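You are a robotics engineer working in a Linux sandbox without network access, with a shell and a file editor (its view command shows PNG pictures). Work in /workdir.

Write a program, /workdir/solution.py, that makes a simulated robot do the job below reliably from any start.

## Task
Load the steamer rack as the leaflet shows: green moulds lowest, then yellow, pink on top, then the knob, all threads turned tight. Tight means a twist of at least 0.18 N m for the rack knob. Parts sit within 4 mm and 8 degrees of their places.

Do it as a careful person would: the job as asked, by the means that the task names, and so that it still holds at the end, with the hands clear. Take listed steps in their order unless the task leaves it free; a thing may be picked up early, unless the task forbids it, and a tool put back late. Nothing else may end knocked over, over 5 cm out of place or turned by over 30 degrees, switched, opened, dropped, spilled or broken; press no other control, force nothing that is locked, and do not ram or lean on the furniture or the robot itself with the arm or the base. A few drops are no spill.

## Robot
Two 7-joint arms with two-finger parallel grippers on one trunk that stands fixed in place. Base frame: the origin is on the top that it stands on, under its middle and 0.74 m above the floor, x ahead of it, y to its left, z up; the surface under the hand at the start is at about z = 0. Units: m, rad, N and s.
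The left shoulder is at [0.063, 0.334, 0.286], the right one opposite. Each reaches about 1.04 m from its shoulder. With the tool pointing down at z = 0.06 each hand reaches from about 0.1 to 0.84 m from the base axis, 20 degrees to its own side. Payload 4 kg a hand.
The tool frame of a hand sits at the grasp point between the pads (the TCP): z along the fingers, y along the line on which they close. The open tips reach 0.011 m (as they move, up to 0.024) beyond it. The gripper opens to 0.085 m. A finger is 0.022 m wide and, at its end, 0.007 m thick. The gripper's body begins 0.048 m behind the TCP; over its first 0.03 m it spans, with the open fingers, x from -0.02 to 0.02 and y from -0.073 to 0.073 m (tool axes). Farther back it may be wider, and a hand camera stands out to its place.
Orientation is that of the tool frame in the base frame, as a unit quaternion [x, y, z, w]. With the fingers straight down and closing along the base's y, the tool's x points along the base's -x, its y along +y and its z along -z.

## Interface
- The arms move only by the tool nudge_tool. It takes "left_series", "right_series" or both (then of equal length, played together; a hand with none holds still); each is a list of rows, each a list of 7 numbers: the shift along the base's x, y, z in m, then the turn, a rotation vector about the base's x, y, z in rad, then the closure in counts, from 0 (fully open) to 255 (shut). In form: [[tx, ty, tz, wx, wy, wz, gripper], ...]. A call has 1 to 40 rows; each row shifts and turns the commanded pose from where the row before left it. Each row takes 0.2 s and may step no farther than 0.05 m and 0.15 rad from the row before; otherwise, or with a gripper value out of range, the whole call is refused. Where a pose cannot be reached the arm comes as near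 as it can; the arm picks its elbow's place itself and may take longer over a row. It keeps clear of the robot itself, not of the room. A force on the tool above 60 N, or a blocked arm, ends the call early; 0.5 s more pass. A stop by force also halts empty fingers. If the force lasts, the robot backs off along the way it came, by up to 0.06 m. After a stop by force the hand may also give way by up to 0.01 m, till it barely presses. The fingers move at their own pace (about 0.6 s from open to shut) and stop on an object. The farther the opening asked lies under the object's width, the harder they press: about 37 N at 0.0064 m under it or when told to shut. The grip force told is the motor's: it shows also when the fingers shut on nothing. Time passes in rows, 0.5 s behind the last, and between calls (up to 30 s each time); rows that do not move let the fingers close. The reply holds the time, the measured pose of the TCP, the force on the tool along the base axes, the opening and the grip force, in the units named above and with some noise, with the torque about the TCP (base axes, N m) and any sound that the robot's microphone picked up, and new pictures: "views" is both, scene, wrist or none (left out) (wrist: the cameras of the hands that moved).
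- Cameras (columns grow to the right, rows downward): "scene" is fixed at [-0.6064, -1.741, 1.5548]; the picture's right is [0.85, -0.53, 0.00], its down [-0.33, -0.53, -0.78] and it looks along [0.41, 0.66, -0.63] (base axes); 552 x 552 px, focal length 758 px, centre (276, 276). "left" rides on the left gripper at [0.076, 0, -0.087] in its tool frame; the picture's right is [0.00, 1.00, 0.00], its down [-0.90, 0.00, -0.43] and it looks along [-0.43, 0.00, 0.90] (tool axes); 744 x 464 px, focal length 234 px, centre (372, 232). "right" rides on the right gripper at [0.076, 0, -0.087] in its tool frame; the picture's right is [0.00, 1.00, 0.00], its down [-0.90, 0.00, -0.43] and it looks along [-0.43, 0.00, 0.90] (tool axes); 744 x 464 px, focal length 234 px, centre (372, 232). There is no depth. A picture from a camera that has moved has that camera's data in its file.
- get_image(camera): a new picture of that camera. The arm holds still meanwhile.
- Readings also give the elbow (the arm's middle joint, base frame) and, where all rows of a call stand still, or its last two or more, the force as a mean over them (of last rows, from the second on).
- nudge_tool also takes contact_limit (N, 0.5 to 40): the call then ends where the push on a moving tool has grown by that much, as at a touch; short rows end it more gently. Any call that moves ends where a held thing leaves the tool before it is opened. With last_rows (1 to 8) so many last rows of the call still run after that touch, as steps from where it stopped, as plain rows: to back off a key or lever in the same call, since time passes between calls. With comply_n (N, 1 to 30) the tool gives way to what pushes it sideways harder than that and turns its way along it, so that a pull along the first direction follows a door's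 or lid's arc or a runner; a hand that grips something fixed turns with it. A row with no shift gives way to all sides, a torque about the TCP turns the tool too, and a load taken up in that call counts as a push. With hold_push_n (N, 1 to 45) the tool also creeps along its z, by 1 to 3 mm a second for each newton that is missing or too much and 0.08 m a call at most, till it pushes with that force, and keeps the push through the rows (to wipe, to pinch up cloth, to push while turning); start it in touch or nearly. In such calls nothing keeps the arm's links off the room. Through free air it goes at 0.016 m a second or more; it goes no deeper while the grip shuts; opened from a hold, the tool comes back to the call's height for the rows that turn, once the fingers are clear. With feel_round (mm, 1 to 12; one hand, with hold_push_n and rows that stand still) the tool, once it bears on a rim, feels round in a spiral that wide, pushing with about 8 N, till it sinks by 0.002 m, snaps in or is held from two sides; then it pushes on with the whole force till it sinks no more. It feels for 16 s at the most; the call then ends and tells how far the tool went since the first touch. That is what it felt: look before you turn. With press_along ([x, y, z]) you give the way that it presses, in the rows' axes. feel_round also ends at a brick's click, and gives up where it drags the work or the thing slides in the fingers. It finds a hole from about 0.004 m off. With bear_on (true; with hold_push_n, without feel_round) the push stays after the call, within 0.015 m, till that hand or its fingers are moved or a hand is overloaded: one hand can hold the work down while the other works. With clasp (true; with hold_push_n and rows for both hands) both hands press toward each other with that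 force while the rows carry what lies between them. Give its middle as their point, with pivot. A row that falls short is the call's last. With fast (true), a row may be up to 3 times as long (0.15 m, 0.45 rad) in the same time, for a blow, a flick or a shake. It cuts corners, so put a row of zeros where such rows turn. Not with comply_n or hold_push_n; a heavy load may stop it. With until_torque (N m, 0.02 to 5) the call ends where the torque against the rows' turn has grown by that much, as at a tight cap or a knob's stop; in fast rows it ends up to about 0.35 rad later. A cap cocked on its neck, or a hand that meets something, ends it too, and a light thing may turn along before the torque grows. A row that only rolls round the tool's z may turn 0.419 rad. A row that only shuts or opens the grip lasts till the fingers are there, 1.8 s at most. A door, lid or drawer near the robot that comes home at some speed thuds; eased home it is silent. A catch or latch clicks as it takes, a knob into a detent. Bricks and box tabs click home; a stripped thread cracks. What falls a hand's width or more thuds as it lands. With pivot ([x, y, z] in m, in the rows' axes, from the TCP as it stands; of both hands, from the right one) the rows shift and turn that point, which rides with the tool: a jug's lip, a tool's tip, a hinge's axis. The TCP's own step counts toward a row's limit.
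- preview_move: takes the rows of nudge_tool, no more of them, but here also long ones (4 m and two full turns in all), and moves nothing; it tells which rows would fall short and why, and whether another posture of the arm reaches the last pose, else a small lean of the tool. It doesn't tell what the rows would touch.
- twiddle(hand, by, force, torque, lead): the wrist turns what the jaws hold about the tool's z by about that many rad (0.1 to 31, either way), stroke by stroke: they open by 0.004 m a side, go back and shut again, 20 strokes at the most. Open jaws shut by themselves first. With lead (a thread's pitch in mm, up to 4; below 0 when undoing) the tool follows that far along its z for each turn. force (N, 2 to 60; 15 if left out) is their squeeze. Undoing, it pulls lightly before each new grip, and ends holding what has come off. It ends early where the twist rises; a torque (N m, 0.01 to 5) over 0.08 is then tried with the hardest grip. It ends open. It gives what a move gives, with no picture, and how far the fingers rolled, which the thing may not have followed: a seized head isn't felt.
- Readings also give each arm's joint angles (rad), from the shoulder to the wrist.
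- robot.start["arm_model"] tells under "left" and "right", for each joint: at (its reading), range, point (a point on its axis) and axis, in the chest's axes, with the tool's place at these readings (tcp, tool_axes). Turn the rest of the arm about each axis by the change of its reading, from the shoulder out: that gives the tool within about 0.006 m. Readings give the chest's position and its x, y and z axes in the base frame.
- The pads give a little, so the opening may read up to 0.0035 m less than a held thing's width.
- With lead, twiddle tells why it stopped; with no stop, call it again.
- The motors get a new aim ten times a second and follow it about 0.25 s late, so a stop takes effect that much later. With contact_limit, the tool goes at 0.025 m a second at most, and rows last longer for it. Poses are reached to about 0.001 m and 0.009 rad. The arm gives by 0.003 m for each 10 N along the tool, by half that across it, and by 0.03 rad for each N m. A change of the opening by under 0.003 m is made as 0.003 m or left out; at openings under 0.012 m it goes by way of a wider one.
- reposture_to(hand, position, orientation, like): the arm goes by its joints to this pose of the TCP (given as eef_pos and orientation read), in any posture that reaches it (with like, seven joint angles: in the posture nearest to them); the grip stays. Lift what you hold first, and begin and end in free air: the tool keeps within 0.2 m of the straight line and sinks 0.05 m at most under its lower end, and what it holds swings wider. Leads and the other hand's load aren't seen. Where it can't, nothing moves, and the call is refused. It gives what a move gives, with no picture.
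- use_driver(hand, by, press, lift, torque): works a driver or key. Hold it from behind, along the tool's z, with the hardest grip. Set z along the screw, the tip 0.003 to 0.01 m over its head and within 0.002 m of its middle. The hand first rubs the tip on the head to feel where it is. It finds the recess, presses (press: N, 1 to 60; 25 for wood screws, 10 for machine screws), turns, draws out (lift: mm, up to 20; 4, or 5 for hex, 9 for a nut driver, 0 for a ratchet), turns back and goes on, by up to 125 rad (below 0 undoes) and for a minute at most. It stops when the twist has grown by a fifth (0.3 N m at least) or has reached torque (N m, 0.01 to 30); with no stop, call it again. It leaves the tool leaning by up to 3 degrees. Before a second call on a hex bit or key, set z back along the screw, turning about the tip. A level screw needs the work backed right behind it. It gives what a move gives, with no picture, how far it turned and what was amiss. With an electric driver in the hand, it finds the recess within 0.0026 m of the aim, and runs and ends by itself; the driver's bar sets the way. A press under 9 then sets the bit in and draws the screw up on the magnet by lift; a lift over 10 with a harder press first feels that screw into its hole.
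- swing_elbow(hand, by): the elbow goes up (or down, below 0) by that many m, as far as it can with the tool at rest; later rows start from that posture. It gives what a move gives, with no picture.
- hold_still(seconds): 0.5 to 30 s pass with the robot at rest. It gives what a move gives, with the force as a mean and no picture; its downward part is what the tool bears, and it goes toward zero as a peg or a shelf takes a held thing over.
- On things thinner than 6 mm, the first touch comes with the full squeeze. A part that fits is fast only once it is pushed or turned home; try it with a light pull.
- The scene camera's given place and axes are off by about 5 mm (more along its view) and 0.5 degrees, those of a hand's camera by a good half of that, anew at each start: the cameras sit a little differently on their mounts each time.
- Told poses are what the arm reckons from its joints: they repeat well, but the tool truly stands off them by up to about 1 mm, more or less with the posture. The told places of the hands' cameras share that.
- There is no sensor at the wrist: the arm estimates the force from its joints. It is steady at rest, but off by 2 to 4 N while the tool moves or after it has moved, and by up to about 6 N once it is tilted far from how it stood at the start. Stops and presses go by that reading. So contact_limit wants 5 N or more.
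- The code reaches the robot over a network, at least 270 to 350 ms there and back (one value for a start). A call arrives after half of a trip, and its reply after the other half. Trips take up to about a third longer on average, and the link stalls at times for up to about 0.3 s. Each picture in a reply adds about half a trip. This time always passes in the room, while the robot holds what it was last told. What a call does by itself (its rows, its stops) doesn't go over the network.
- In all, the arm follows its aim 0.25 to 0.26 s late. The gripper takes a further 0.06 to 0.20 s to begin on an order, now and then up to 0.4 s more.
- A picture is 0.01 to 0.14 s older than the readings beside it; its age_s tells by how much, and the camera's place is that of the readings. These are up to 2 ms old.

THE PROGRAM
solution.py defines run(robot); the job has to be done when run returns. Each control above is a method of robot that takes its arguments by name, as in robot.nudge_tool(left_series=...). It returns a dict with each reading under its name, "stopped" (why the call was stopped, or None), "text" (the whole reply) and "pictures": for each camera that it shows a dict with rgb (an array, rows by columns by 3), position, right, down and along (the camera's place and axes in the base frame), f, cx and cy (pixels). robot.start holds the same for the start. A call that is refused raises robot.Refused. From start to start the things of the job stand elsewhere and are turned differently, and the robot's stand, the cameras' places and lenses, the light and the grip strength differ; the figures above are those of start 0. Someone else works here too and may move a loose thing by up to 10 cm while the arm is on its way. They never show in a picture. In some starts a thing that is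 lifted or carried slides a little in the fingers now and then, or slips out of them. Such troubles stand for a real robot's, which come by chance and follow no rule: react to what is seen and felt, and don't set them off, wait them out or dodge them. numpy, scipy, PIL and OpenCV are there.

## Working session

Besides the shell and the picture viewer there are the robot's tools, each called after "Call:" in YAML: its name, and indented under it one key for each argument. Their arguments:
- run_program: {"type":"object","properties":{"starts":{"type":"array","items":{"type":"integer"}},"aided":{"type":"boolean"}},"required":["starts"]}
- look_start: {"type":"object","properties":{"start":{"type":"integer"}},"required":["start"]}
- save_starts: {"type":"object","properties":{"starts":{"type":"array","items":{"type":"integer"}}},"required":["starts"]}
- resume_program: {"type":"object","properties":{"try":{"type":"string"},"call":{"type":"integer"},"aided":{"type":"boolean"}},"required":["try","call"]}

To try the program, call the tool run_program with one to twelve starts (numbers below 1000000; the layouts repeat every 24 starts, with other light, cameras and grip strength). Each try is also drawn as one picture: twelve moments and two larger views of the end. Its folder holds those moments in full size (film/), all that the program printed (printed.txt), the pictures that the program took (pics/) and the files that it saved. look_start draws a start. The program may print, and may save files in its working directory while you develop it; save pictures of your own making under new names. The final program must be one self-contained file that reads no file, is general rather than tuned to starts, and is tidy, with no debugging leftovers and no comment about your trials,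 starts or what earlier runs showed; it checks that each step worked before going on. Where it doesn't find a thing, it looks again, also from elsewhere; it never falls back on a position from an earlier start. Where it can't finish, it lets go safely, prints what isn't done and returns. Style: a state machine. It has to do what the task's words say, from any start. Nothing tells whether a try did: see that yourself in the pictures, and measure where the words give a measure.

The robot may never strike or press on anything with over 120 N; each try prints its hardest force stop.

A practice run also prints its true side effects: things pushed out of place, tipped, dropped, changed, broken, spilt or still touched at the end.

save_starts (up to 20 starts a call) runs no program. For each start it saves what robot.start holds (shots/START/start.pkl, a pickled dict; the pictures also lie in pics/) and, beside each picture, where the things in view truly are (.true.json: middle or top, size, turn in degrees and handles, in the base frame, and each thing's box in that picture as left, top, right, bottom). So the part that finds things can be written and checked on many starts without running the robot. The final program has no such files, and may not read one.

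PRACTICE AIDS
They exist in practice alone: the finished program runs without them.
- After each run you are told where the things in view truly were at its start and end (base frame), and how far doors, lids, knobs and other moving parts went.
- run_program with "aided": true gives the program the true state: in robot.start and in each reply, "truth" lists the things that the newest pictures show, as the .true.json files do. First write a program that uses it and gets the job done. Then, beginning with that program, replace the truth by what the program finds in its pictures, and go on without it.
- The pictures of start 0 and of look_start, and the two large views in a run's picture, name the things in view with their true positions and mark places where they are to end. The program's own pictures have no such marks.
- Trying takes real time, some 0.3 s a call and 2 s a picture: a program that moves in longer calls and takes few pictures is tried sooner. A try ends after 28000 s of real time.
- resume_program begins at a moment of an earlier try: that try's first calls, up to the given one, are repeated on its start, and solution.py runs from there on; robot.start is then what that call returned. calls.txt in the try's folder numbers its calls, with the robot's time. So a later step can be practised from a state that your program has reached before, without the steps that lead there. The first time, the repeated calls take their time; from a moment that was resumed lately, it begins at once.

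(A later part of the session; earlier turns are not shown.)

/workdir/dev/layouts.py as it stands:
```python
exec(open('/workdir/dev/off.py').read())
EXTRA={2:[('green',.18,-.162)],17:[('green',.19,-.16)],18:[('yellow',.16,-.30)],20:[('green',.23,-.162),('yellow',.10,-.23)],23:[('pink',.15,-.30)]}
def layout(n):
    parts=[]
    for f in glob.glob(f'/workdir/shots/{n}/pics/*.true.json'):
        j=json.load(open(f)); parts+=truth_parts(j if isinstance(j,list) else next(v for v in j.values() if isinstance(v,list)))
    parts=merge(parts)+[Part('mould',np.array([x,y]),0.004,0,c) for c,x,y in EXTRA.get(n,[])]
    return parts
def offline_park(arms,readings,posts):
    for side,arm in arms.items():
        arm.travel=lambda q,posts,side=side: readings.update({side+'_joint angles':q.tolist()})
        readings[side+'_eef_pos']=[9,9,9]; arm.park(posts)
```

```bash
cd /workdir; cat src/e_fit.py src/f_plan.py
```

```text
# ------------------------------------------------------------------------------ measuring parts

def circle(radius, z, count, brighter=0, at=(0.0, 0.0), far_only=False):
    """Rows for the points of a level circle: place, outward direction, brighter side, far_only.

    `brighter` is 1 for outside, -1 for inside and 0 if unknown.  A circle that is `far_only`
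    shows as an edge only where it faces away from the camera."""
    outward = heading(np.arange(count) * TAU / count)
    return np.column_stack([at + radius * outward, np.tile(z, count), outward,
                            np.tile((0, brighter, far_only), (count, 1))])


def plate_circles():
    rows = [circle(RADIUS["plate"], SHEET, 60, -1), circle(BORE_RADIUS, HEIGHT["plate"], 12)]
    for angle in np.arange(3) * TAU / 3:
        rows.append(circle(HOLE_RADIUS, SHEET, 24, 1, HOLE_OFFSET * heading(angle)))
        rows += [circle(VENT_RADIUS, SHEET, 6, 1, out * heading(angle + TAU / 6 + by)) for out, by in VENTS]
    return np.vstack(rows)


CIRCLES = {"plate": plate_circles(), "foot": circle(0.069, 0.0075, 120), "mould": circle(0.025, 0.034, 60),
           "knob": np.vstack([circle(0.016, 0.04, 36), circle(0.018, 0.038, 60, far_only=True)]),
           "spacer": np.vstack([circle(0.011, 0.0255, 36), circle(0.0056, 0.025, 24)])}


def placed(rows, state):
    """The points of these rows and their outward directions, for a state (x, y, base, yaw)."""
    spin = turn(2, state[3]).T
    return rows[:, :3] @ spin + state[:3], rows[:, 3:6] @ spin


def find_edges(shot, rows, state, window):
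    """Looks across each point of a part's circles for the strongest edge within `window` pixels.

    Gives the rows that have one, its pixel, the way across it, and how many rows were in sight."""
    points, outward = placed(rows, state)
    pixels = shot.project(points)
    along = shot.project(points + 1e-4 * np.cross(UP, outward)) - pixels
    across = along[:, ::-1] * (-1, 1) / (length(along)[:, None] + 1e-12)
    steps = np.arange(-window - 1, window + 1.01, 0.5)
    rgb, seen = shot.read(pixels[:, None] + steps[:, None] * across[:, None])
    slope = rgb[:, 2:] - rgb[:, :-2]
    strength = np.where(rows[:, 6:7] == 0, length(slope) / math.sqrt(3), rows[:, 6:7] * slope.mean(-1))
    best = (strength[:, 1:-1] * (1 - 0.5 * (steps[2:-2] / window) ** 2)).argmax(1) + 1
    before, peak, after = (strength[np.arange(len(rows)), best + k] for k in (-1, 0, 1))
    offset = steps[best + 1] + 0.25 * (before - after) / np.minimum(before - 2 * peak + after, -1e-6)
    rays = points - shot.eye
    in_sight = (seen.all(1) & (length(rays[:, :2]) < -WIDEST_VIEW * rays[:, 2])
                & ((rows[:, 7] == 0) | ((rays * outward).sum(1) > 0)))
    good = in_sight & (peak > 4) & (peak >= np.maximum(before, after))
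    return rows[good], (pixels + offset[:, None] * across)[good], across[good], in_sight.sum()


def fit(shots, parts, windows=(5, 3, 2), height=False, mount=False, circles=CIRCLES):
    """Moves the parts to where their circles match the edges in the pictures.

    With `height` their heights are fitted too, and with `mount` the camera's place on the hand.
    Gives for each part the share of its points in sight that lie on an edge."""
    arm = shots[0].arm
    free = np.array([1, 1, height, 1])
    for window in windows:
        states = np.array([(*part.xy, part.base, part.yaw) for part in parts])
        edges = [(shot, k, *find_edges(shot, circles[part.kind], states[k], window))
                 for shot in shots for k, part in enumerate(parts)]
        edges = [entry for entry in edges if entry[-1] > 10]

        def misses(change):
            moved = states + change[6:].reshape(-1, 4) * free
            camera = arm.mount + change[:6] if mount else None
            return [((shot.project(placed(rows, moved[k])[0], camera) - pixels) * across).sum(1)
                    for shot, k, rows, pixels, across, _ in edges]

        stiffness = np.r_[np.full(6, 30), np.ravel([(10, 10, 100, 1 if part.kind == "plate" else 1e5) for part in parts])]
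        change = least_squares(lambda x: np.concatenate(misses(x) + [x * stiffness]), np.zeros(len(stiffness)),
                               loss="soft_l1", f_scale=window / 8, x_scale=1e-3, max_nfev=8).x
        left_over = misses(change)
        for part, state in zip(parts, states + change[6:].reshape(-1, 4) * free):
            part.xy, part.base, part.yaw = state[:2], state[2], state[3]
        if mount:
            arm.mount = arm.mount + change[:6]
    matched, in_sight = np.zeros((2, len(parts)))
    for (_, k, *_, count), miss in zip(edges, left_over):
        matched[k] += np.sum(np.abs(miss) < 1.2)
        in_sight[k] += count
    return matched / np.maximum(in_sight, 24)


def sight_plate(shot, plate, within):
    """Finds a plate at its known height near its known place; gives it as seen, or None."""
    grid, score = roundness(shot, plate.base + SHEET, (RADIUS["plate"],))
    score[length(grid - plate.xy) > within] = 0
    if score.max() < 0.3:
        return None
    seen = replace(plate, xy=grid[np.unravel_index(score.argmax(), score.shape)])
    fit([shot], [seen], (3, 2), circles={"plate": circle(RADIUS["plate"], SHEET, 90, -1)})

    def vents(yaw):
        places = [out * heading(yaw + TAU / 6 + k * TAU / 3 + by) for k in range(3) for out, by in VENTS]
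        grey = np.array([shot.colours(seen.xy + place, seen.base + SHEET, (0.0005, 0.0045)).mean((1, 2)) for place in places])
        return np.nansum(np.clip(grey[:, 1] - grey[:, 0], -30, 30))

    seen.yaw = max(plate.yaw + np.radians(np.arange(-60, 60, 2)), key=vents)
    return seen if fit([shot], [seen], (3, 2))[0] > 0.35 else None


def sight_rod(shot, xy, within=0.0035):
    """The middle of the rod's tip, which shows from above as a disc in a thin ring; or None."""
    steps = np.arange(-within, within, 0.0001)
    places = np.dstack(np.meshgrid(xy[0] + steps, xy[1] + steps)).reshape(-1, 1, 2)
    around = heading(np.arange(24) * TAU / 24)
    inner, outer = (shot.read(shot.project(np.dstack([places + radius * around, np.full((len(places), 24), ROD_TOP)])))[0].mean(-1)
                    for radius in (0.0032, 0.0047))
    contrast = np.tanh((inner - outer) / 25).mean(1)
    print("rod", contrast.max().round(2), contrast.min().round(2), (places[contrast.argmax(), 0] - xy) * 1000)
    return places[contrast.argmax(), 0] if contrast.max() > 0.55 else None


# ---------------------------------------------------------------------------- planning a transfer

WIDTH = {"mould": 0.052, "plate": 0.0235, "spacer": 0.022, "knob": 0.037}        # where it is gripped
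GRIP_DEPTH = {"mould": 0.011, "plate": 0.0145, "spacer": 0.011, "knob": 0.015}    # finger tips below its top
PLAY = 0.016                                         # the fingers open by this much more than the width
ANY_TILT = np.radians([10, 20, 30, 40, 50])
THREADING_TILT = np.radians([38])                    # the camera then looks down the bore, at the rod
RACK_TILTS = {"mould": ANY_TILT, "plate": THREADING_TILT, "spacer": THREADING_TILT, "knob": np.zeros(1)}
AZIMUTHS = np.radians(np.arange(-180, 180, 15))
HAND_MARGIN = 0.003
AMPLE = 0.7                                          # more ease than this is no better
TRAVEL_COST = 0.06                                   # ease worth giving up for a rad less of travel
LIFT = 0.07                                          # a carried part then clears all loose ones
OVER_ROD = ROD_TOP + 0.025


def posts_of(parts):
    """Upright cylinders (x, y, radius, bottom, top) that cover these parts."""
    posts = []
    for part in parts:
        if part.kind == "foot":
            posts.append((*part.xy, ROD_RADIUS, 0, ROD_TOP))
        elif part.kind == "plate":
            posts += [(*part.xy, HUB_RADIUS, 0, part.top), (*part.xy, RADIUS["plate"], -1, part.base - 0.005)]
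        else:
            posts.append((*part.xy, RADIUS[part.kind], 0, part.top))
    return posts


def holes(plate):
    return plate.xy + HOLE_OFFSET * heading(plate.yaw + np.arange(3) * TAU / 3)


def seated_mould(plate, xy, colour):
    return Part("mould", xy, plate.base + MOULD_SEAT - HEIGHT["mould"], colour=colour)


def grip_pose(part, azimuth, tilt):
    """The pose in which the pads bear on the top of this part's side."""
    azimuth, tilt = np.broadcast_arrays(azimuth, tilt)
    tip, depth = finger_reach(WIDTH[part.kind]), GRIP_DEPTH[part.kind]
    back = tip * np.sin(tilt) - np.minimum(2 / 3 * depth * np.tan(tilt), PAD_HALF_WIDTH * np.cos(tilt))
    z = part.top - depth + tip * np.cos(tilt) + PAD_HALF_WIDTH * np.sin(tilt)
    return np.concatenate([part.xy + back[..., None] * heading(azimuth), np.stack([z, azimuth, tilt], -1)], -1)


def grips(part, azimuths, tilts):
    return grip_pose(part, *np.meshgrid(azimuths, tilts)).reshape(-1, 5)


def sighting_pose(xy, pose):
    """This pose, moved sideways till the camera is straight above a place."""
    return np.r_[xy - (tool_axes(pose) @ CAMERA)[:2], pose[2:]]


def look_pose(part, grip):
    """Where the hand stops to look at a part before it takes it in this grip."""
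    return sighting_pose(part.xy, raised(grip, 0.05))


def way_out(goal, place):
    """The pose above a place in which the finger tips are clear again."""
    return raised(place, max((OVER_ROD if goal.racked else 0) - goal.top + GRIP_DEPTH[goal.kind], 0.06))


def covering_balls(part):
    if part.kind == "plate":
        balls = np.column_stack([0.066 * heading(np.arange(16) * TAU / 16), np.tile((0.01, 0.014), (16, 1))])
    else:
        balls = np.array([(0, 0, HEIGHT[part.kind] / 2, math.hypot(RADIUS[part.kind], HEIGHT[part.kind] / 2))])
    return balls + (*part.xy, part.base, 0)


def load_balls(part, grip):
    """Balls in the tool frame that cover the part when it is held in this grip."""
    balls = covering_balls(part)
    balls[:, :3] = (balls[:, :3] - grip[:3]) @ tool_axes(grip)
    return balls


@dataclass
class Transfer:
    """How one arm takes a part to its goal.  The poses are those of the hand."""
    arm: Arm
    part: Part
    goal: Part
    pick: np.ndarray
    carry: np.ndarray                                # from above the pick to above the place
    place: np.ndarray
    posture: np.ndarray = None                       # at the look before the pick
    merit: float = -np.inf


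def carry_paths(arm, part, goal, pick, place):
    """Ways from above the pick to above the place: round the arm's column or straight, low or high."""
    share = np.linspace(0, 1, 9)[:, None]
    ends = np.array([pick[:2], place[:2]]) - arm.kin.shoulder[:2]
    angle, radius = (values[0] + share * (values[1] - values[0]) for values in (bearing(ends), length(ends)))
    tracks = [arm.kin.shoulder[:2] + (radius + bulge * np.sin(math.pi * share)) * heading(angle[:, 0])
              for bulge in (0, 0.08)] + [pick[:2] + share * (place[:2] - pick[:2])]
    low = OVER_ROD if goal.racked and goal.kind != "mould" else max(LIFT, goal.top + 0.027)
    for top, risen_at in ((low, 0.625), (max(low, OVER_ROD), 0.375), (max(low, OVER_ROD), 0)):
        base = np.interp(share[:, 0], (0, risen_at), (LIFT, top)) if risen_at else top
        for track in tracks:
            path = pick + share * (place - pick)
            path[:, :2], path[:, 2] = track, pick[2] + base - part.base
            yield path


def rehearse(transfer, postures, posts):
    """Plays a transfer through from each of these postures, and keeps the roomiest and nearest."""
    arm, pick, place, carry = transfer.arm, transfer.pick, transfer.place, transfer.carry
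    look = look_pose(transfer.part, pick)
    sighting = [sighting_pose(transfer.goal.xy, carry[-1]), carry[-1]] if transfer.goal.kind == "knob" else []
    corners = [look, raised(pick, look[2] - pick[2]), pick, *carry, *sighting, place, way_out(transfer.goal, place)]
    ease = arm.ease(arm.kin.follow(postures, resample(corners, 0.03, 0.15)), posts).min(0)
    merit = np.where(ease >= 0, np.minimum(ease, AMPLE) - TRAVEL_COST * length(postures - arm.q), -np.inf)
    transfer.posture, transfer.merit = postures[merit.argmax()], merit.max()


def standing_ease(arm, part, poses, posts):
    """How freely hand and arm can come down to each of these grips of a part."""
    descent = poses + np.linspace(0, 0.09, 7)[:, None, None] * (0, 0, 1, 0, 0)
    gap = np.minimum(arm.hand_gap(descent, WIDTH[part.kind] + PLAY, posts).min(0),
                     arm.hand_gap(poses, WIDTH[part.kind], posts))
    ease = (gap - HAND_MARGIN) / 0.008
    roomy = ease >= 0
    if roomy.any():
        ease[roomy] = np.minimum(ease[roomy], arm.ease(arm.kin.postures(poses[roomy]), posts).max(1))
    return np.minimum(ease, AMPLE)


def grip_pairs(arm, part, goal, posts):
    """Pairs of a pick and a place that each have room, with the most that the pair can be worth."""
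    tilts = RACK_TILTS[part.kind] if goal.racked else ANY_TILT
    keyed = part.kind == "plate"                     # the other parts may be turned at will
    picks, places = grips(part, AZIMUTHS, tilts), grips(goal, AZIMUTHS + (goal.yaw - part.yaw) * keyed, tilts)
    pick_ease, place_ease = standing_ease(arm, part, picks, posts), standing_ease(arm, goal, places, posts)
    swing = bearing(goal.xy - arm.kin.shoulder[:2]) - bearing(part.xy - arm.kin.shoulder[:2])
    pairs = []
    for i in np.flatnonzero(pick_ease >= 0):
        look = look_pose(part, picks[i])
        postures = arm.kin.postures(look[None])[0]
        postures = postures[arm.ease(postures, posts) >= 0]
        if len(postures) == 0 or arm.hand_gap(look, WIDTH[part.kind] + PLAY, posts) < ARM_MARGIN:
            continue
        travel = TRAVEL_COST * length(postures - arm.q).min()
        for j in np.flatnonzero((place_ease >= 0) & (places[:, 4] == picks[i, 4])):
            twist = wrap(places[j, 3] - picks[i, 3] - swing)
            if keyed and abs(wrap(part.yaw + swing + twist - goal.yaw, TAU / 3)) > 0.01:
                continue
            for extra in (twist, twist - math.copysign(TAU, twist)):
                cost = 0.1 * abs(extra) + 0.3 * picks[i, 4] + AMPLE - min(pick_ease[i], place_ease[j])
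                place = np.r_[places[j, :3], picks[i, 3] + swing + extra, places[j, 4]]
                pairs.append((AMPLE - cost - travel, cost, (i, len(picks) + j), picks[i], place, postures))
    return pairs


def plan_transfer(arm, part, goal, posts, patience):
    """The best way found for this arm to take the part to its goal, or None."""
    pairs, tried, best = grip_pairs(arm, part, goal, posts), Counter(), None
    while pairs and patience > 0:
        index = max(range(len(pairs)), key=lambda k: pairs[k][0] - 0.06 * sum(tried[end] for end in pairs[k][2]))
        hope, cost, ends, pick, place, postures = pairs.pop(index)
        if best and hope < best.merit + 0.15:
            break
        tried.update(ends)
        patience -= 4 if best else 1
        rehearsed = 0
        for rank, carry in enumerate(carry_paths(arm, part, goal, pick, place)):
            gaps = arm.hand_gap(resample(carry, 0.012, 0.1), WIDTH[part.kind], posts, [load_balls(part, pick)])
            if gaps.min() > 2 * HAND_MARGIN:
                transfer = Transfer(arm, part, goal, pick, carry, place)
                rehearse(transfer, postures, posts)
                transfer.merit -= cost + 0.02 * rank
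                rehearsed += 1
                if transfer.merit > (best.merit if best else -np.inf):
                    best = transfer
                if np.isfinite(transfer.merit) or rehearsed == 3:
                    break
    return best


def handiest_yaw(arm, foot, posts):
    """The turn of the plates in which this arm gets at all holes best; as drawn, if that will do."""
    def merit(yaw):
        plate = Part("plate", foot.xy, COLLAR_TOP, yaw)
        moulds = [seated_mould(plate, xy, "") for xy in holes(plate)]
        return min(standing_ease(arm, mould, grips(mould, AZIMUTHS, ANY_TILT), posts).max()
                   for mould in moulds) - 0.3 * abs(yaw)
    return max(np.radians([0, 20, -20, 40, -40, 60]), key=merit)
```

```bash
cd /workdir; cat src/g_job.py dev/dbg.py dev/e5.py dev/t_plan.py dev/off.py
```

```text
# -------------------------------------------------------------------------------------- the job

STEPS = (["plate"] + ["green mould"] * 3 + ["spacer", "plate"] + ["yellow mould"] * 3
         + ["spacer", "plate"] + ["pink mould"] * 3 + ["knob"])
VIEWS = (("right", (0.33, -0.04, 0.36), 0), ("right", (0.3, -0.16, 0.36), -90), ("right", (0.3, -0.45, 0.36), 180),
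         ("left", (0.38, 0.22, 0.33), 0), ("left", (0.32, -0.05, 0.36), 90), ("left", (0.33, 0.25, 0.36), 180))
MORE_VIEWS = (("right", (0.1, -0.6, 0.36), 90), ("right", (-0.12, -0.17, 0.36), -60), ("right", (-0.18, -0.4, 0.36), 0),
              ("left", (0.2, 0.2, 0.36), -90), ("left", (0.45, 0.3, 0.33), -90), ("right", (0.42, -0.2, 0.36), 90))
ANYWHERE = [(0.3, 0, 1.0, 0, ROD_TOP + 0.005)]      # a post for a rod that has not been seen yet


class Job:
    """The state machine: each state does its work and gives the next state."""

    def __init__(self, robot):
        self.room, readings = Room(), dict(robot.start)
        self.arms = {side: Arm(robot, side, readings, self.room) for side in ("left", "right")}
        self.arms["left"].other, self.arms["right"].other = self.arms["right"], self.arms["left"]
        self.foot = None
        self.loose, self.rack = [], []               # parts on the table, and those on the rack
        self.transfer = None

    def run(self):
        state = self.survey
        while state:
            state = state()

    def posts(self, without=None):
        if self.foot is None:
            return ANYWHERE
        return posts_of([part for part in (self.foot, *self.rack, *self.loose) if part is not without])

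    # -- finding the parts

    def survey(self):
        wanted = STEPS[len(self.rack):] + ["foot"]
        sightings = []
        for arm in self.arms.values():
            arm.overview = []
        for count, (side, eye, azimuth) in enumerate(VIEWS + MORE_VIEWS, 1):
            arm = self.arms[side]
            arm.other.park(self.posts())
            arm.stand_over(np.array(eye), math.radians(azimuth), self.posts())
            arm.overview.append(arm.shot())
            sightings += detect(arm.overview[-1], 0.5)
            parts = best_sighted(sightings, wanted)
            if count >= len(VIEWS) and len(parts) == len(wanted):
                break
        else:
            raise Trouble("not all parts were found")
        for side in ("right", "left"):
            arm = self.arms[side]
            marks = [part for part in parts if part.kind in ("plate", "foot") or (part.kind, side) == ("mould", "right")]
            fit(arm.overview, marks, (8, 5, 3, 2), mount=True)
            fit(arm.overview, [part for part in parts if part.kind in ("spacer", "knob")], (6, 3, 2))
        self.foot = next(part for part in parts if part.kind == "foot")
        self.loose = [part for part in parts if part is not self.foot]
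        self.room.fit_round(parts)
        return self.choose

    # -- one part after the other

    def goals(self):
        name, xy = STEPS[len(self.rack)], self.foot.xy
        plates = [part for part in self.rack if part.kind == "plate"]
        if name == "plate":
            return [Part("plate", xy, COLLAR_TOP + TIER * len(plates), plates[-1].yaw if plates else 0.0)]
        if name in ("spacer", "knob"):
            return [Part(name, xy, plates[-1].top)]
        holes = [Part("mould", hole, plates[-1].base + MOULD_SEAT - HEIGHT["mould"], colour=name.split()[0])
                 for hole in xy + HOLE_OFFSET * heading(plates[-1].yaw + np.arange(3) * TAU / 3)]
        return [hole for hole in holes if not any(part.name == name and length(part.xy - hole.xy) < 0.02 for part in self.rack)]

    def choose(self):
        name = STEPS[len(self.rack)]
        for side in ("right", "left") if "mould" in name else ("left", "right"):
            arm = self.arms[side]
            arm.other.park(self.posts())
            plans = [plan_transfer(arm, part, goal, self.posts(part))
                     for part in self.loose if part.name == name for goal in self.goals()]
            if any(plans):
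                self.transfer = max(filter(None, plans), key=lambda plan: plan.ease)
                return self.approach
        raise Trouble(f"no way was found to bring a {name} to the rack")

    def approach(self):
        move = self.transfer
        arm, part = move.arm, move.part
        arm.set_opening(WIDTH[part.kind] + PLAY)
        arm.travel(move.posture, self.posts())
        shot = arm.shot()
        match = fit([shot], [part], (9, 5, 3, 2))[0]
        fit([shot, *arm.overview], [part], (3, 2), height=True)
        part.base = np.clip(part.base, 0, TRAY_FLOOR)
        match = fit([shot], [part], (3, 2))[0]
        move.pick = grip_pose(part, *move.pick[3:])
        return self.grasp

    def grasp(self):
        move = self.transfer
        arm, part = move.arm, move.part
        arm.move(raised(move.pick, arm.pose[2] - move.pick[2]), raised(move.pick, 0.025))
        stopped = arm.glide(move.pick, contact_limit=8)
        if stopped:
            raise Trouble(stopped)
        arm.set_opening(WIDTH[part.kind] - (0.004 if part.kind == "mould" else 0.012))
        self.loose.remove(part)
        return self.carry

    def carry(self):
        move = self.transfer
        move.arm.move(raised(move.pick, 0.01), step=0.006)
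        move.arm.move(*move.carry)
        return self.seat

    def seat(self):
        move = self.transfer
        arm, goal, kind = move.arm, move.goal, move.part.kind
        shift = arm.pose - move.pick
        held = Part(kind, arm.pose[:2] + turn(2, shift[3])[:2, :2] @ (move.part.xy - move.pick[:2]),
                    move.part.base + shift[2], move.part.yaw + shift[3])
        shot = arm.shot()
        fit([shot], [held], (6, 3, 2), height=kind == "plate")
        if kind == "mould":
            plate = [part for part in self.rack if part.kind == "plate"][-1]
            shot.hide(carried(load_balls(move.part, move.pick), arm.position, arm.axes))
            fit([shot], [plate], (6, 3, 2))
            holes = plate.xy + HOLE_OFFSET * heading(plate.yaw + np.arange(3) * TAU / 3)
            goal.xy = holes[length(holes - goal.xy).argmin()]
        over = arm.pose + np.r_[goal.xy - held.xy, 0, 0, 0]
        arm.move(over)
        place = raised(over, goal.base - held.base)
        stopped = arm.glide(raised(place, -0.001), contact_limit=8)
        move.place = arm.pose
        return self.release

    def release(self):
        move = self.transfer
        move.arm.set_opening(WIDTH[move.part.kind] + PLAY)
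        move.arm.move(way_out(move.goal, move.place))
        self.rack.append(move.goal)
        move.arm.shot()
        return self.choose if len(self.rack) < len(STEPS) else None


def best_sighted(sightings, wanted):
    """The wanted parts, as far as they were sighted, each where it was seen most and best."""
    groups = []
    for score, part in sorted(sightings, key=lambda entry: -entry[0]):
        group = next((g for g in groups if g[1].name == part.name and length(g[1].xy - part.xy) < 0.02), None)
        if group:
            group[0] += score - 0.4
        else:
            groups.append([score - 0.4, part])
    parts = []
    for weight, part in sorted(groups, key=lambda group: -group[0]):
        if (weight > 0.22 and sum(other.name == part.name for other in parts) < wanted.count(part.name)
                and all(length(other.xy - part.xy) > 0.8 * (RADIUS[other.kind] + RADIUS[part.kind]) for other in parts)):
            parts.append(part)
    return parts


def run(robot):
    Job(robot).run()


# ---- development harness
import pickle as _pk, time as _tm, traceback as _tb
_LOG = open("log.txt", "w")
def L(*a):
    print(*a, file=_LOG, flush=True)
np.set_printoptions(precision=4, suppress=True, linewidth=200)
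_N = [0, 0]; _JOB = [None]
def _shot(self):
    r = self.robot.get_image(camera=self.side); p = r["pictures"][self.side]; _N[0] += 1; _N[1] += 1
    job = _JOB[0]
    d = dict(side=self.side, picture=p, truth=r.get("truth"), mount=self.mount, readings={k: v for k, v in self.readings.items() if k not in ("pictures", "truth", "arm_model")}, state=getattr(job, "_state", ""))
    for k in ("loose", "rack"): d[k] = [(q.kind, q.xy, q.base, q.yaw, q.colour) for q in getattr(job, k)]
    d["foot"] = job.foot and job.foot.xy
    T = job.transfer
    if T: d["move"] = dict(part=(T.part.kind, T.part.xy, T.part.base, T.part.yaw, T.part.colour), goal=(T.goal.kind, T.goal.xy, T.goal.base, T.goal.yaw, T.goal.colour), pick=T.pick)
    _pk.dump(d, open(f"s{_N[0]:03d}.pkl", "wb")); L(f"  #{_N[1]} shot s{_N[0]:03d}", self.side)
    if r.get("truth") and job.foot is not None:
        L("    truth near rack:", [(t["name"].split()[0][:3] + t["name"].split()[-1][:2], t["centre"], t.get("yaw"), t.get("tilt")) for t in r["truth"] if length(np.array(t.get("centre", [9, 9])[:2]) - job.foot.xy) < 0.08][-4:])
    return Shot(self, p)
Arm.shot = _shot
_call = Arm.call
def _c(self, control, **a):
    _call(self, control, **a); r = self.readings; _N[1] += 1
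    rows = a.get(self.side + "_series")
    L(f"  #{_N[1]} t{r['t']} {self.side[0]} {len(rows) if rows else 'other'} {({k: v for k, v in a.items() if 'series' not in k and k not in ('position', 'orientation', 'like', 'hand')})} pos {self.position} F {self.force} M {r[self.side + '_moment']} open {self.opening} grip {r[self.side + '_finger_force']} stop {r['stopped']}",
      [l for l in r["text"].split("\n") if not l.startswith(("left_", "right_", "t:", "chest", "truth"))][:4] or "")
Arm.call = _c
_fit = fit
def fit(shots, parts, *a, **k):
    before = [np.r_[p.xy, p.base] for p in parts]; m = _fit(shots, parts, *a, **k)
    if len(parts) == 1: L(f"  fit {parts[0].name} n{len(shots)} -> {parts[0].xy} base {parts[0].base:.4f} yaw {math.degrees(parts[0].yaw):.1f} d {((np.r_[parts[0].xy, parts[0].base] - before[0]) * 1000).round(1)} match {m.round(2)}")
    else: L(f"  fit {len(parts)} parts match {m.round(2)} mount {(shots[0].arm.mount * 1000).round(1)}")
    return m
def _wrap(name):
    f = getattr(Job, name)
    def g(self):
        _JOB[0] = self; self._state = name; t = _tm.process_time(); L(f"== {name} (rack {len(self.rack)})")
        try: n = f(self)
        except Exception as e:
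            L("!! ", name, repr(e)); print("!!", len(self.rack), name, repr(e))
            if not isinstance(e, Trouble): L(_tb.format_exc())
            raise
        if name == "choose" and self.transfer: T = self.transfer; L(f"  plan {T.arm.side} {T.part.name} {T.part.xy} -> {T.goal.xy} az {np.degrees(T.pick[3]):.0f}->{np.degrees(T.place[3]):.0f} tilt {np.degrees(T.pick[4]):.0f} ease {T.ease:.2f} cpu {_tm.process_time() - t:.1f}")
        if name == "survey": L("  parts", [(p.name, p.xy.round(4).tolist()) for p in [self.foot] + self.loose if p])
        return n
    g.__name__ = name
    setattr(Job, name, g)
for _n, _f in list(vars(Job).items()):
    if callable(_f) and _n in ("survey", "choose", "approach", "grasp", "carry", "align", "seat", "release", "check", "tighten", "screw", "recover", "finish", "give_up", "put_back", "inspect"): _wrap(_n)
def run(robot):
    job = Job(robot); state = job.survey
    try:
        while state and len(job.rack) < 6:
            state = state()
    except Trouble as e: print(e)
exec(open('/workdir/dev/layouts.py').read())
for n in map(int,sys.argv[1:]):
    arms,readings,room=make_arms(n); parts=layout(n); room.fit_round(parts); offline_park(arms,readings,posts_of(parts))
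    foot=[p for p in parts if p.kind=='foot'][0]; t0=time.time(); line=[]; vac=[]
    def direct(cands,goals,sides,patience,without=None):
        for side in sides:
            for p in cands:
                T=[plan_transfer(arms[side],p,g,posts_of([o for o in parts if o is not (without or p)]),patience) for g in goals]
                if any(T): return max(filter(None,T),key=lambda t:t.merit)
    def do(cands,goals,sides):
        tag=''; T=direct(cands,goals,sides,15); p=cands[0]; g=goals[0]
        if not T:
            for p in cands:
                for v in sorted([v for v in vac if RADIUS[v.kind]>=RADIUS[p.kind]],key=lambda v:length(v.xy-(.33,.1 if p.kind!='mould' else -.2)))[:4]:
                    stop=replace(p,xy=v.xy,base=v.base)
                    T2=direct([stop],goals,sides,15,p)
                    T=T2 and direct([p],[stop],sides,25)
                    if T: break
                if T: tag='~'+T.arm.side[0].upper(); T=replace(T2,part=p); break
        if not T: T=direct(cands,goals,sides,100); tag='!'
        if T: p,g=T.part,T.goal
        parts.remove(p); parts.append(g); loose.remove(p); goals.remove(g); vac.append(p)
        line.append(f"{p.kind[0]}{T.arm.side[0].upper()}{tag}{T.merit:.1f}/{math.degrees(T.pick[4]):.0f}" if T else f"{p.kind[0]}FAIL({p.xy[0]:.2f},{p.xy[1]:.2f})")
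    loose=[p for p in parts if p is not foot]
    yaw=handiest_yaw(arms['right'],foot,posts_of(parts))
    for tier,col in enumerate(MOULD_COLOURS):
        z=COLLAR_TOP+tier*TIER; pl=Part('plate',foot.xy,z,yaw)
        do(sorted([p for p in loose if p.kind=='plate'],key=lambda p:length(p.xy-foot.xy)),[pl],['left','right'])
        G=[seated_mould(pl,xy,col) for xy in holes(pl)]
        for h in range(3):
            do(sorted([p for p in loose if p.colour==col],key=lambda p:length(p.xy-(.06,-.33))),G,['right','left'])
        if tier<2: do([p for p in loose if p.kind=='spacer'],[Part('spacer',foot.xy,z+.02)],['left','right'])
    do([p for p in loose if p.kind=='knob'],[Part('knob',foot.xy,z+.02)],['left','right'])
    print(n,f'{time.time()-t0:.0f}s y{math.degrees(yaw):.0f}',' '.join(line),flush=True)
"""offline helpers: load the sources, make arms from saved readings"""
import glob, pickle, sys, os, json, time
for f in sorted(glob.glob('/workdir/src/*.py')): exec(compile(open(f).read(), f, 'exec'))
np.set_printoptions(precision=3, suppress=True, linewidth=220)
class FakeRobot:
    class Refused(Exception): pass
    def __init__(s, n): s.start = pickle.load(open(f'/workdir/shots/{n%24}/start.pkl', 'rb'))
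def make_arms(n):
    robot = FakeRobot(n); room = Room(); readings = dict(robot.start)
    arms = {s: Arm(robot, s, readings, room) for s in ("left", "right")}
    arms["left"].other, arms["right"].other = arms["right"], arms["left"]
    return arms, readings, room
KINDS = {'foot':'foot','plate':'plate','mould':'mould','spacer':'spacer','knob':'knob'}
def truth_parts(truth):
    out = []
    for t in truth:
        k = t['name'].split()[-1]
        if k in KINDS:
            c = t['centre']; col = t['name'].split()[0] if k == 'mould' else ''
            out.append(Part(k, np.array(c[:2]), round(c[2] - HEIGHT[k] / 2, 4), math.radians(t['yaw'] + 90), col))
    return out
def merge(parts):
    out = []
    for p in parts:
        if not any(p.kind == o.kind and length(p.xy - o.xy) < 0.01 for o in out): out.append(p)
    return out
def load_survey(d):
    n = int(d.rstrip('/').split('start')[-1]); arms, readings, room = make_arms(n)
    shots = []; truth = []
    for v in pickle.load(open(d + '/survey.pkl', 'rb')):
        readings.update(v['readings']); s = Shot(arms[v['side']], v['picture']); s.i = v['i']; s.raw = v['picture']['rgb']; shots.append(s); truth += truth_parts(v['truth'] or [])
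    return arms, shots, merge(truth)
def load_shot(d, n):
    k = int(d.rstrip('/').split('start')[-1]); arms, readings, room = make_arms(k)
    v = pickle.load(open(f'{d}/s{n:03d}.pkl', 'rb')); readings.update(v['readings']); arm = arms[v['side']]; arm.mount = v['mount']
    v['rack'] = [Part(*a) for a in v['rack']]; v['loose'] = [Part(*a) for a in v['loose']]
    return Shot(arm, v['picture']), v
```

View /workdir/start0/pics/000_scene.png

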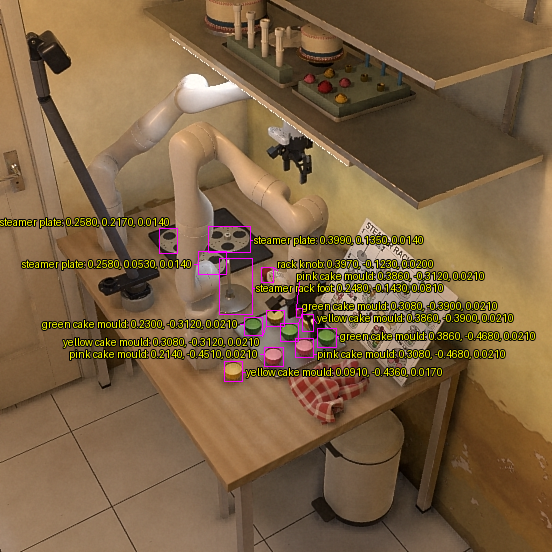

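```bash
cd /workdir; ls runs/009_start7 runs/009_start7/film | head -60; cat dev/show.py dev/mont.py dev/layouts.py; cut -c1-220 runs/009_start7/log.txt | sed -n 1,110p
```

```text
runs/009_start7:
calls.txt
film
film.png
log.txt
pics
printed.txt
s001.pkl
s002.pkl
s003.pkl
s004.pkl
s005.pkl
s006.pkl
s007.pkl
s008.pkl
s009.pkl
s010.pkl
s011.pkl
s012.pkl
s013.pkl
s014.pkl
s015.pkl
s016.pkl
s017.pkl
s018.pkl
s019.pkl
s020.pkl
s021.pkl
s022.pkl
s023.pkl
s024.pkl
solution.py

runs/009_start7/film:
00_0s.png
01_22s.png
02_42s.png
03_66s.png
04_94s.png
05_113s.png
06_143s.png
07_187s.png
08_231s.png
09_274s.png
10_330s.png
11_384s.png
import sys,pickle,numpy as np,cv2
d=sys.argv[1]; cols=int(sys.argv[2]); sc=float(sys.argv[3]); ims=[]
for a in sys.argv[4:]:
    n,*b=a.split(':'); im=np.asarray(pickle.load(open(f'{d}/s{int(n):03d}.pkl','rb'))['picture']['rgb'])[...,::-1]
    if b: x0,y0,x1,y1=map(int,b[0].split(',')); im=im[y0:y1,x0:x1]
    im=cv2.resize(im,None,fx=sc,fy=sc,interpolation=cv2.INTER_CUBIC if sc>1 else cv2.INTER_AREA); cv2.putText(im,n,(3,14),0,.5,(255,255,0)); ims.append(im)
while len(ims)%cols: ims.append(ims[0]*0)
cv2.imwrite('pics/z.png',np.vstack([np.hstack(ims[i:i+cols]) for i in range(0,len(ims),cols)]))
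import sys
from PIL import Image
# usage: mont.py out cols scale file[:x0,y0,x1,y1] ...
out,cols,sc=sys.argv[1],int(sys.argv[2]),float(sys.argv[3])
ims=[]
for a in sys.argv[4:]:
    f,*b=a.split(':'); im=Image.open(f).convert('RGB')
    if b: im=im.crop(tuple(int(v) for v in b[0].split(',')))
    ims.append(im.resize((int(im.width*sc),int(im.height*sc)),Image.BICUBIC if sc>=1 else Image.LANCZOS))
w=max(i.width for i in ims);h=max(i.height for i in ims)
M=Image.new('RGB',(w*cols,h*((len(ims)+cols-1)//cols)))
for k,i in enumerate(ims): M.paste(i,((k%cols)*w,(k//cols)*h))
M.save(out)
exec(open('/workdir/dev/off.py').read())
EXTRA={2:[('green',.18,-.162)],17:[('green',.19,-.16)],18:[('yellow',.16,-.30)],20:[('green',.23,-.162),('yellow',.10,-.23)],23:[('pink',.15,-.30)]}
def layout(n):
    parts=[]
    for f in glob.glob(f'/workdir/shots/{n}/pics/*.true.json'):
        j=json.load(open(f)); parts+=truth_parts(j if isinstance(j,list) else next(v for v in j.values() if isinstance(v,list)))
    parts=merge(parts)+[Part('mould',np.array([x,y]),0.004,0,c) for c,x,y in EXTRA.get(n,[])]
    return parts
def offline_park(arms,readings,posts):
    for side,arm in arms.items():
        arm.travel=lambda q,posts,side=side: readings.update({side+'_joint angles':q.tolist()})
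        readings[side+'_eef_pos']=[9,9,9]; arm.park(posts)
== survey (rack 0)
  #1 t1.5 l other {} pos [0.3596 0.187  0.2352] F [-0.3  0.7  1.3] M [-0.07, -0.22, -0.06] open 0.0853 grip 0.0 stop None 
  #2 t5.5 l other {} pos [0.3276 0.1608 0.2681] F [-0.6  0.3  0.3] M [0.08, -0.23, 0.1] open 0.0853 grip 0.0 stop None 
  #3 t8.9 l other {} pos [0.226  0.3129 0.2252] F [-1.1 -0.2  0.5] M [0.02, -0.33, -0.04] open 0.0853 grip 0.2 stop None 
  #4 t12.5 l other {} pos [0.2398 0.2998 0.2198] F [0.1 0.3 0.4] M [-0.14, -0.06, 0.09] open 0.0853 grip 0.0 stop None 
  #5 t15.4 r other {} pos [ 0.3966 -0.0396  0.2658] F [-0.1 -0.3 -0.2] M [0.12, -0.2, -0.04] open 0.0853 grip 0.1 stop None 
  #6 shot s001 right
  #7 t22.2 r other {} pos [ 0.3    -0.2273  0.2658] F [ 0.1  1.4 -0.4] M [-0.14, 0.0, -0.02] open 0.0853 grip 0.1 stop None 
  #8 shot s002 right
  #9 t27.2 r other {} pos [ 0.2332 -0.4503  0.2655] F [ 0.4  0.8 -0.5] M [-0.04, -0.02, -0.03] open 0.0853 grip 0.0 stop None 
  #10 shot s003 right
  #11 t33.1 r other {} pos [ 0.0632 -0.4514  0.2389] F [-0.7  0.4 -0.7] M [0.19, -0.2, -0.07] open 0.0853 grip 0.1 stop None 
  #12 t37.5 r other {} pos [ 0.0404 -0.455   0.3178] F [1.3 1.3 0.7] M [-0.12, 0.17, 0.01] open 0.0853 grip 0.1 stop None 
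  #13 t42.3 r other {} pos [-0.0001 -0.5803  0.2202] F [ 0.2  1.  -0.3] M [-0.12, -0.09, 0.05] open 0.0853 grip 0.2 stop None 
  #14 t45.4 l other {} pos [0.2951 0.2965 0.2113] F [-1.7  0.6  0.1] M [-0.02, -0.37, 0.15] open 0.0853 grip 0.2 stop None 
  #15 t48.9 l other {} pos [0.3468 0.3581 0.27  ] F [-0.9  0.8  0.6] M [-0.28, -0.23, 0.03] open 0.0853 grip 0.0 stop None 
  #16 t52.5 l other {} pos [ 0.4933 -0.      0.2627] F [0.4 1.9 0.1] M [-0.06, 0.05, -0.22] open 0.0853 grip 0.0 stop None 
  #17 t56.7 l other {} pos [ 0.5397 -0.1655  0.3855] F [ 2.1  2.5 -0.6] M [-0.41, 0.05, -0.33] open 0.0853 grip 0.0 stop None 
  #18 t60.3 l other {} pos [0.4469 0.2199 0.2361] F [-1.3  1.   0.1] M [-0.26, -0.18, 0.24] open 0.0853 grip 0.1 stop None 
  #19 shot s004 left
  #20 t65.9 l other {} pos [0.4329 0.1118 0.2415] F [-0.4  1.  -0.9] M [-0.26, -0.03, -0.11] open 0.0853 grip 0.1 stop None 
  #21 t69.8 l other {} pos [ 0.3207 -0.003   0.254 ] F [-0.7  1.2  0.7] M [-0.25, -0.12, 0.29] open 0.0853 grip 0.1 stop None 
  #22 shot s005 left
  #23 t74.7 l other {} pos [0.2629 0.2497 0.2653] F [0.3 1.2 0.3] M [-0.1, -0.05, 0.08] open 0.0853 grip 0.0 stop None 
  #24 shot s006 left
  fit 13 parts match [0.92 0.89 0.82 0.86 0.82 0.79 0.79 0.88 0.92 0.53 0.86 0.8  0.64] mount [ 3.4  0.2 -2.1 -1.3  3.8  4. ]
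  fit 3 parts match [0.78 0.   0.  ] mount [ 3.4  0.2 -2.1 -1.3  3.8  4. ]
  fit 4 parts match [0.94 0.93 0.95 0.85] mount [ 1.3 -0.2  4.8 -4.2 -0.   4.5]
  fit 3 parts match [0.67 0.89 0.92] mount [ 1.3 -0.2  4.8 -4.2 -0.   4.5]
  parts [('foot', [0.4041, 0.0015]), ('plate', [0.3073, 0.2039]), ('plate', [0.4484, 0.2861]), ('green mould', [0.3579, -0.2392]), ('green mould', [0.2798, -0.161]), ('yellow mould', [0.3578, -0.1609]), ('pink mould', [0
== choose (rack 0)
  plan left plate [0.3073 0.2039] -> [0.4041 0.0015] az 15->15 tilt 38 ease 0.51 cpu 3.6
== approach (rack 0)
  #25 t84.9 l 1 {} pos [0.2631 0.2497 0.2654] F [0.3 1.3 0.3] M [-0.11, -0.04, 0.1] open 0.0396 grip 0.0 stop None ["left joints allow a turn about the tool's z of: [6.283, -1.222]"]
  #26 t89.8 l other {} pos [0.5099 0.0861 0.2436] F [-0.1  2.1 -1.3] M [-0.49, -0.18, -0.28] open 0.0396 grip 0.1 stop None 
  #27 t94.2 l other {} pos [0.5369 0.0215 0.31  ] F [0.8 2.5 1.1] M [-0.17, 0.05, -0.39] open 0.0396 grip 0.0 stop None 
  #28 t97.4 l other {} pos [ 0.4037 -0.3227  0.3489] F [1.5 3.5 0.2] M [-0.48, 0.05, -0.39] open 0.0396 grip 0.0 stop None 
  #29 t100.6 l other {} pos [ 0.4043 -0.1154  0.1224] F [0.2 0.2 0.9] M [-0.11, 0.02, -0.17] open 0.0396 grip 0.1 stop None 
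  #30 t103.8 l other {} pos [ 0.2998 -0.0058  0.1849] F [-0.8 -0.1 -0.2] M [0.12, -0.2, 0.03] open 0.0396 grip 0.2 stop None 
  #31 t106.2 l other {} pos [0.3137 0.206  0.0983] F [-1.5  0.2 -0.3] M [0.07, -0.16, 0.19] open 0.0396 grip 0.2 stop None 
  #32 shot s007 left
    truth near rack: [('stefo', [0.404, 0.001, 0.081], -52.0, 0)]
  fit plate n1 -> [0.3078 0.2043] base 0.0040 yaw 0.0 d [0.5 0.4 0. ] match [0.95]
  fit plate n4 -> [0.3075 0.204 ] base 0.0038 yaw 0.0 d [-0.3 -0.3 -0.2] match [0.94]
  fit plate n1 -> [0.3078 0.2043] base 0.0038 yaw 0.0 d [0.3 0.3 0. ] match [0.93]
== grasp (rack 0)
  #33 t108.0 l 2 {} pos [0.3153 0.2061 0.0603] F [-0.6  1.3  0.9] M [-0.05, -0.2, 0.24] open 0.0396 grip 0.0 stop None ["left joints allow a turn about the tool's z of: [1.745, -6.283]"]
  #34 t109.8 l 2 {'contact_limit': 8} pos [0.3153 0.2067 0.0355] F [-0.8 -0.6  0.2] M [0.26, -0.38, 0.14] open 0.0396 grip 0.1 stop None ["left joints allow a turn about the tool's z of: [1.745, -6.283]"]
  #35 t111.2 l 1 {} pos [0.3154 0.2067 0.0356] F [-0.3 -0.5  0.6] M [0.28, -0.34, 0.15] open 0.023 grip 35.9 stop None ["left joints allow a turn about the tool's z of: [1.745, -6.283]"]
== carry (rack 0)
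  #36 t112.6 l 3 {} pos [0.315  0.2065 0.0458] F [-1.2  0.8 -1.1] M [0.12, -0.32, 0.04] open 0.023 grip 35.7 stop None ["left joints allow a turn about the tool's z of: [1.745, -6.283]"]
  #37 t117.7 l 21 {} pos [0.4114 0.003  0.2207] F [-1.9  0.5 -0.2] M [-0.04, -0.45, -0.05] open 0.023 grip 35.5 stop None ["left joints allow a turn about the tool's z of: [1.571, -5.76]"]
== seat (rack 0)
  #38 shot s008 left
    truth near rack: [('stefo', [0.404, 0.001, 0.081], -52.0, 0), ('stepl', [0.404, 0.001, 0.199], -91.0, 0)]
  fit plate n1 -> [0.4038 0.0022] base 0.1886 yaw -0.6 d [-0.3  0.7 -0.4] match [0.87]
  #39 t119.2 l 1 {} pos [0.4115 0.0031 0.2205] F [-1.6  0.4 -0.4] M [-0.05, -0.4, -0.08] open 0.023 grip 35.7 stop None ["left joints allow a turn about the tool's z of: [1.571, -5.76]"]
  #40 t126.2 l 8 {'contact_limit': 8} pos [0.4114 0.0025 0.0672] F [ 0.5 -0.1 -0.5] M [-0.03, -0.05, 0.03] open 0.023 grip 36.1 stop None ["left joints allow a turn about the tool's z of: [1.396, -5.934]"]
== release (rack 0)
  #41 t127.6 l 1 {} pos [0.4119 0.0023 0.0668] F [ 0.6 -0.2  0.4] M [-0.03, -0.01, -0.01] open 0.0392 grip 0.0 stop None ["left joints allow a turn about the tool's z of: [1.396, -5.934]"]
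  #42 t130.1 l 8 {} pos [0.4117 0.0027 0.2146] F [-1.3  0.9  0. ] M [0.05, -0.18, 0.09] open 0.0392 grip 0.0 stop None ["left joints allow a turn about the tool's z of: [1.571, -5.76]"]
  #43 shot s009 left
    truth near rack: [('stefo', [0.404, 0.001, 0.081], -52.0, 0), ('stepl', [0.404, 0.0, 0.044], -91.0, 0)]
== choose (rack 1)
  #44 t135.1 l other {} pos [ 0.3484 -0.0272  0.1713] F [0.8 1.  1. ] M [-0.24, -0.03, 0.01] open 0.0392 grip 0.0 stop None 
  #45 t138.5 l other {} pos [ 0.3004 -0.1279  0.2466] F [1.5 2.5 0.1] M [-0.26, 0.1, -0.41] open 0.0392 grip 0.1 stop None 
  #46 t143.1 l other {} pos [ 0.3082 -0.0958  0.4995] F [ 0.2  2.7 -1.3] M [-0.34, -0.02, -0.23] open 0.0392 grip 0.1 stop None 
  #47 t146.7 l other {} pos [0.3493 0.1199 0.2421] F [0.6 0.7 0.5] M [-0.25, 0.17, -0.14] open 0.0392 grip 0.0 stop None 
  #48 t150.2 l other {} pos [0.2398 0.2999 0.2203] F [-1.5 -0.1  0.2] M [0.0, -0.37, -0.06] open 0.0392 grip 0.1 stop None 
  plan right green mould [ 0.3579 -0.2392] -> [ 0.3811 -0.0384] az -45->-90 tilt 20 ease 1.13 cpu 12.6
== approach (rack 1)
  #49 t162.9 r 1 {} pos [-0.0001 -0.5803  0.2201] F [ 0.1  0.7 -0.4] M [-0.12, -0.09, 0.04] open 0.068 grip 0.1 stop None ["right joints allow a turn about the tool's z of: [2.793, -4.712]"]
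  #50 t167.1 r other {} pos [ 0.0183 -0.4312  0.1995] F [-0.3 -0.3 -0.5] M [0.08, -0.13, -0.03] open 0.0684 grip 0.1 stop None 
  #51 t170.7 r other {} pos [-0.0035 -0.5318  0.1876] F [-2.1 -0.7  0.1] M [0.06, -0.37, -0.07] open 0.0684 grip 0.0 stop None 
  #52 t174.7 r other {} pos [ 0.2926 -0.3959  0.0999] F [-0.8 -1.2 -1. ] M [0.02, -0.22, -0.1] open 0.068 grip 0.0 stop None 
  #53 t176.9 r other {} pos [ 0.3878 -0.2689  0.0947] F [-1.1  0.  -0.8] M [0.0, -0.22, -0.12] open 0.068 grip 0.1 stop None 
  #54 shot s010 right
    truth near rack: [('stefo', [0.404, 0.001, 0.081], -52.0, 0), ('stepl', [0.404, 0.0, 0.044], -91.0, 0)]
  fit green mould n1 -> [ 0.3575 -0.2387] base 0.0040 yaw -0.0 d [-0.4  0.5  0. ] match [0.67]
  fit green mould n4 -> [ 0.3578 -0.239 ] base 0.0040 yaw -0.0 d [ 0.3 -0.3  0. ] match [0.78]
  fit green mould n1 -> [ 0.3576 -0.2387] base 0.0040 yaw -0.0 d [-0.2  0.4  0. ] match [0.7]
== grasp (rack 1)
  #55 t178.9 r 3 {} pos [ 0.3606 -0.2416  0.0754] F [-0.1 -0.2  1. ] M [0.05, -0.08, 0.01] open 0.068 grip 0.1 stop None ["right joints allow a turn about the tool's z of: [6.283, -2.269]"]
  #56 t180.7 r 2 {'contact_limit': 8} pos [ 0.3602 -0.2419  0.0501] F [ 0.4 -0.1 -0.5] M [0.04, 0.03, 0.13] open 0.0684 grip 0.0 stop None ["right joints allow a turn about the tool's z of: [6.283, -2.094]"]
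  #57 t182.2 r 1 {} pos [ 0.3601 -0.2418  0.0504] F [0.4 0.2 0. ] M [-0.01, 0.01, 0.11] open 0.0518 grip 17.9 stop None ["right joints allow a turn about the tool's z of: [6.283, -2.094]"]
== carry (rack 1)
  #58 t183.6 r 3 {} pos [ 0.3611 -0.2422  0.0599] F [-0.1 -0.1 -1.4] M [-0.01, -0.12, 0.04] open 0.0518 grip 17.5 stop None ["right joints allow a turn about the tool's z of: [6.283, -2.269]"]
  #59 t187.3 r 14 {} pos [ 0.381  -0.043   0.1291] F [-0.5  0.5  0. ] M [-0.02, -0.12, -0.08] open 0.0518 grip 17.5 stop None ["right joints allow a turn about the tool's z of: [4.887, -3.316]"]
== seat (rack 1)
  #60 shot s011 right
    truth near rack: [('stefo', [0.404, 0.001, 0.081], -52.0, 0), ('gremo', [0.381, -0.041, 0.1], -135.0, 0), ('stepl', [0.404, 0.0, 0.044], -91.0, 0)]
  fit mould n1 -> [ 0.381  -0.0393] base 0.0830 yaw -45.0 d [-0.  -0.9  0. ] match [0.48]
  fit plate n1 -> [0.4041 0.0008] base 0.0360 yaw -1.0 d [ 0.  -0.7  0. ] match [0.79]
  #61 t188.8 r 1 {} pos [ 0.3807 -0.0425  0.1296] F [-0.3  0.   0.4] M [-0.16, -0.12, 0.07] open 0.0518 grip 17.4 stop None ["right joints allow a turn about the tool's z of: [4.887, -3.316]"]
  #62 t192.1 r 4 {'contact_limit': 8} pos [ 0.3796 -0.0421  0.0667] F [-0.7  0.1  0. ] M [-0.15, -0.05, 0.02] open 0.0518 grip 17.4 stop None ["right joints allow a turn about the tool's z of: [5.061, -3.316]"]
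== release (rack 1)
  #63 t193.4 r 1 {} pos [ 0.3806 -0.0422  0.0678] F [-0.8  0.4  0. ] M [-0.07, -0.02, -0.08] open 0.068 grip 0.0 stop None ["right joints allow a turn about the tool's z of: [5.061, -3.316]"]
  #64 t195.8 r 8 {} pos [ 0.3804 -0.0432  0.2115] F [ 0.3  0.4 -1.7] M [0.03, 0.03, 0.01] open 0.068 grip 0.1 stop None ["right joints allow a turn about the tool's z of: [4.363, -3.316]"]
  #65 shot s012 right
    truth near rack: [('stefo', [0.404, 0.001, 0.081], -52.0, 0), ('gremo', [0.381, -0.04, 0.035], -135.0, 1), ('stepl', [0.404, 0.0, 0.044], -91.0, 1)]
== choose (rack 2)
  plan right green mould [ 0.4515 -0.3102] -> [0.4501 0.0007] az -105->-30 tilt 20 ease 0.95 cpu 5.8
== approach (rack 2)
  #66 t203.1 r 1 {} pos [ 0.3804 -0.043   0.2111] F [ 0.2  0.4 -1.6] M [0.02, 0.01, 0.0] open 0.068 grip 0.0 stop None ["right joints allow a turn about the tool's z of: [4.363, -3.316]"]
  #67 t206.2 r other {} pos [ 0.4407 -0.3503  0.0951] F [ 0.3  0.3 -0.1] M [-0.11, -0.02, -0.02] open 0.068 grip 0.0 stop None 
  #68 shot s013 right
    truth near rack: [('stefo', [0.404, 0.001, 0.081], -52.0, 0), ('gremo', [0.381, -0.04, 0.035], -135.0, 1), ('stepl', [0.404, 0.0, 0.044], -91.0, 1)]
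  fit green mould n1 -> [ 0.452  -0.3111] base 0.0040 yaw -0.0 d [ 0.5 -0.9  0. ] match [0.78]
  fit green mould n4 -> [ 0.452  -0.3107] base 0.0038 yaw -0.0 d [-0.   0.4 -0.2] match [0.8]
  fit green mould n1 -> [ 0.452 -0.311] base 0.0038 yaw -0.0 d [-0.  -0.4  0. ] match [0.68]
```

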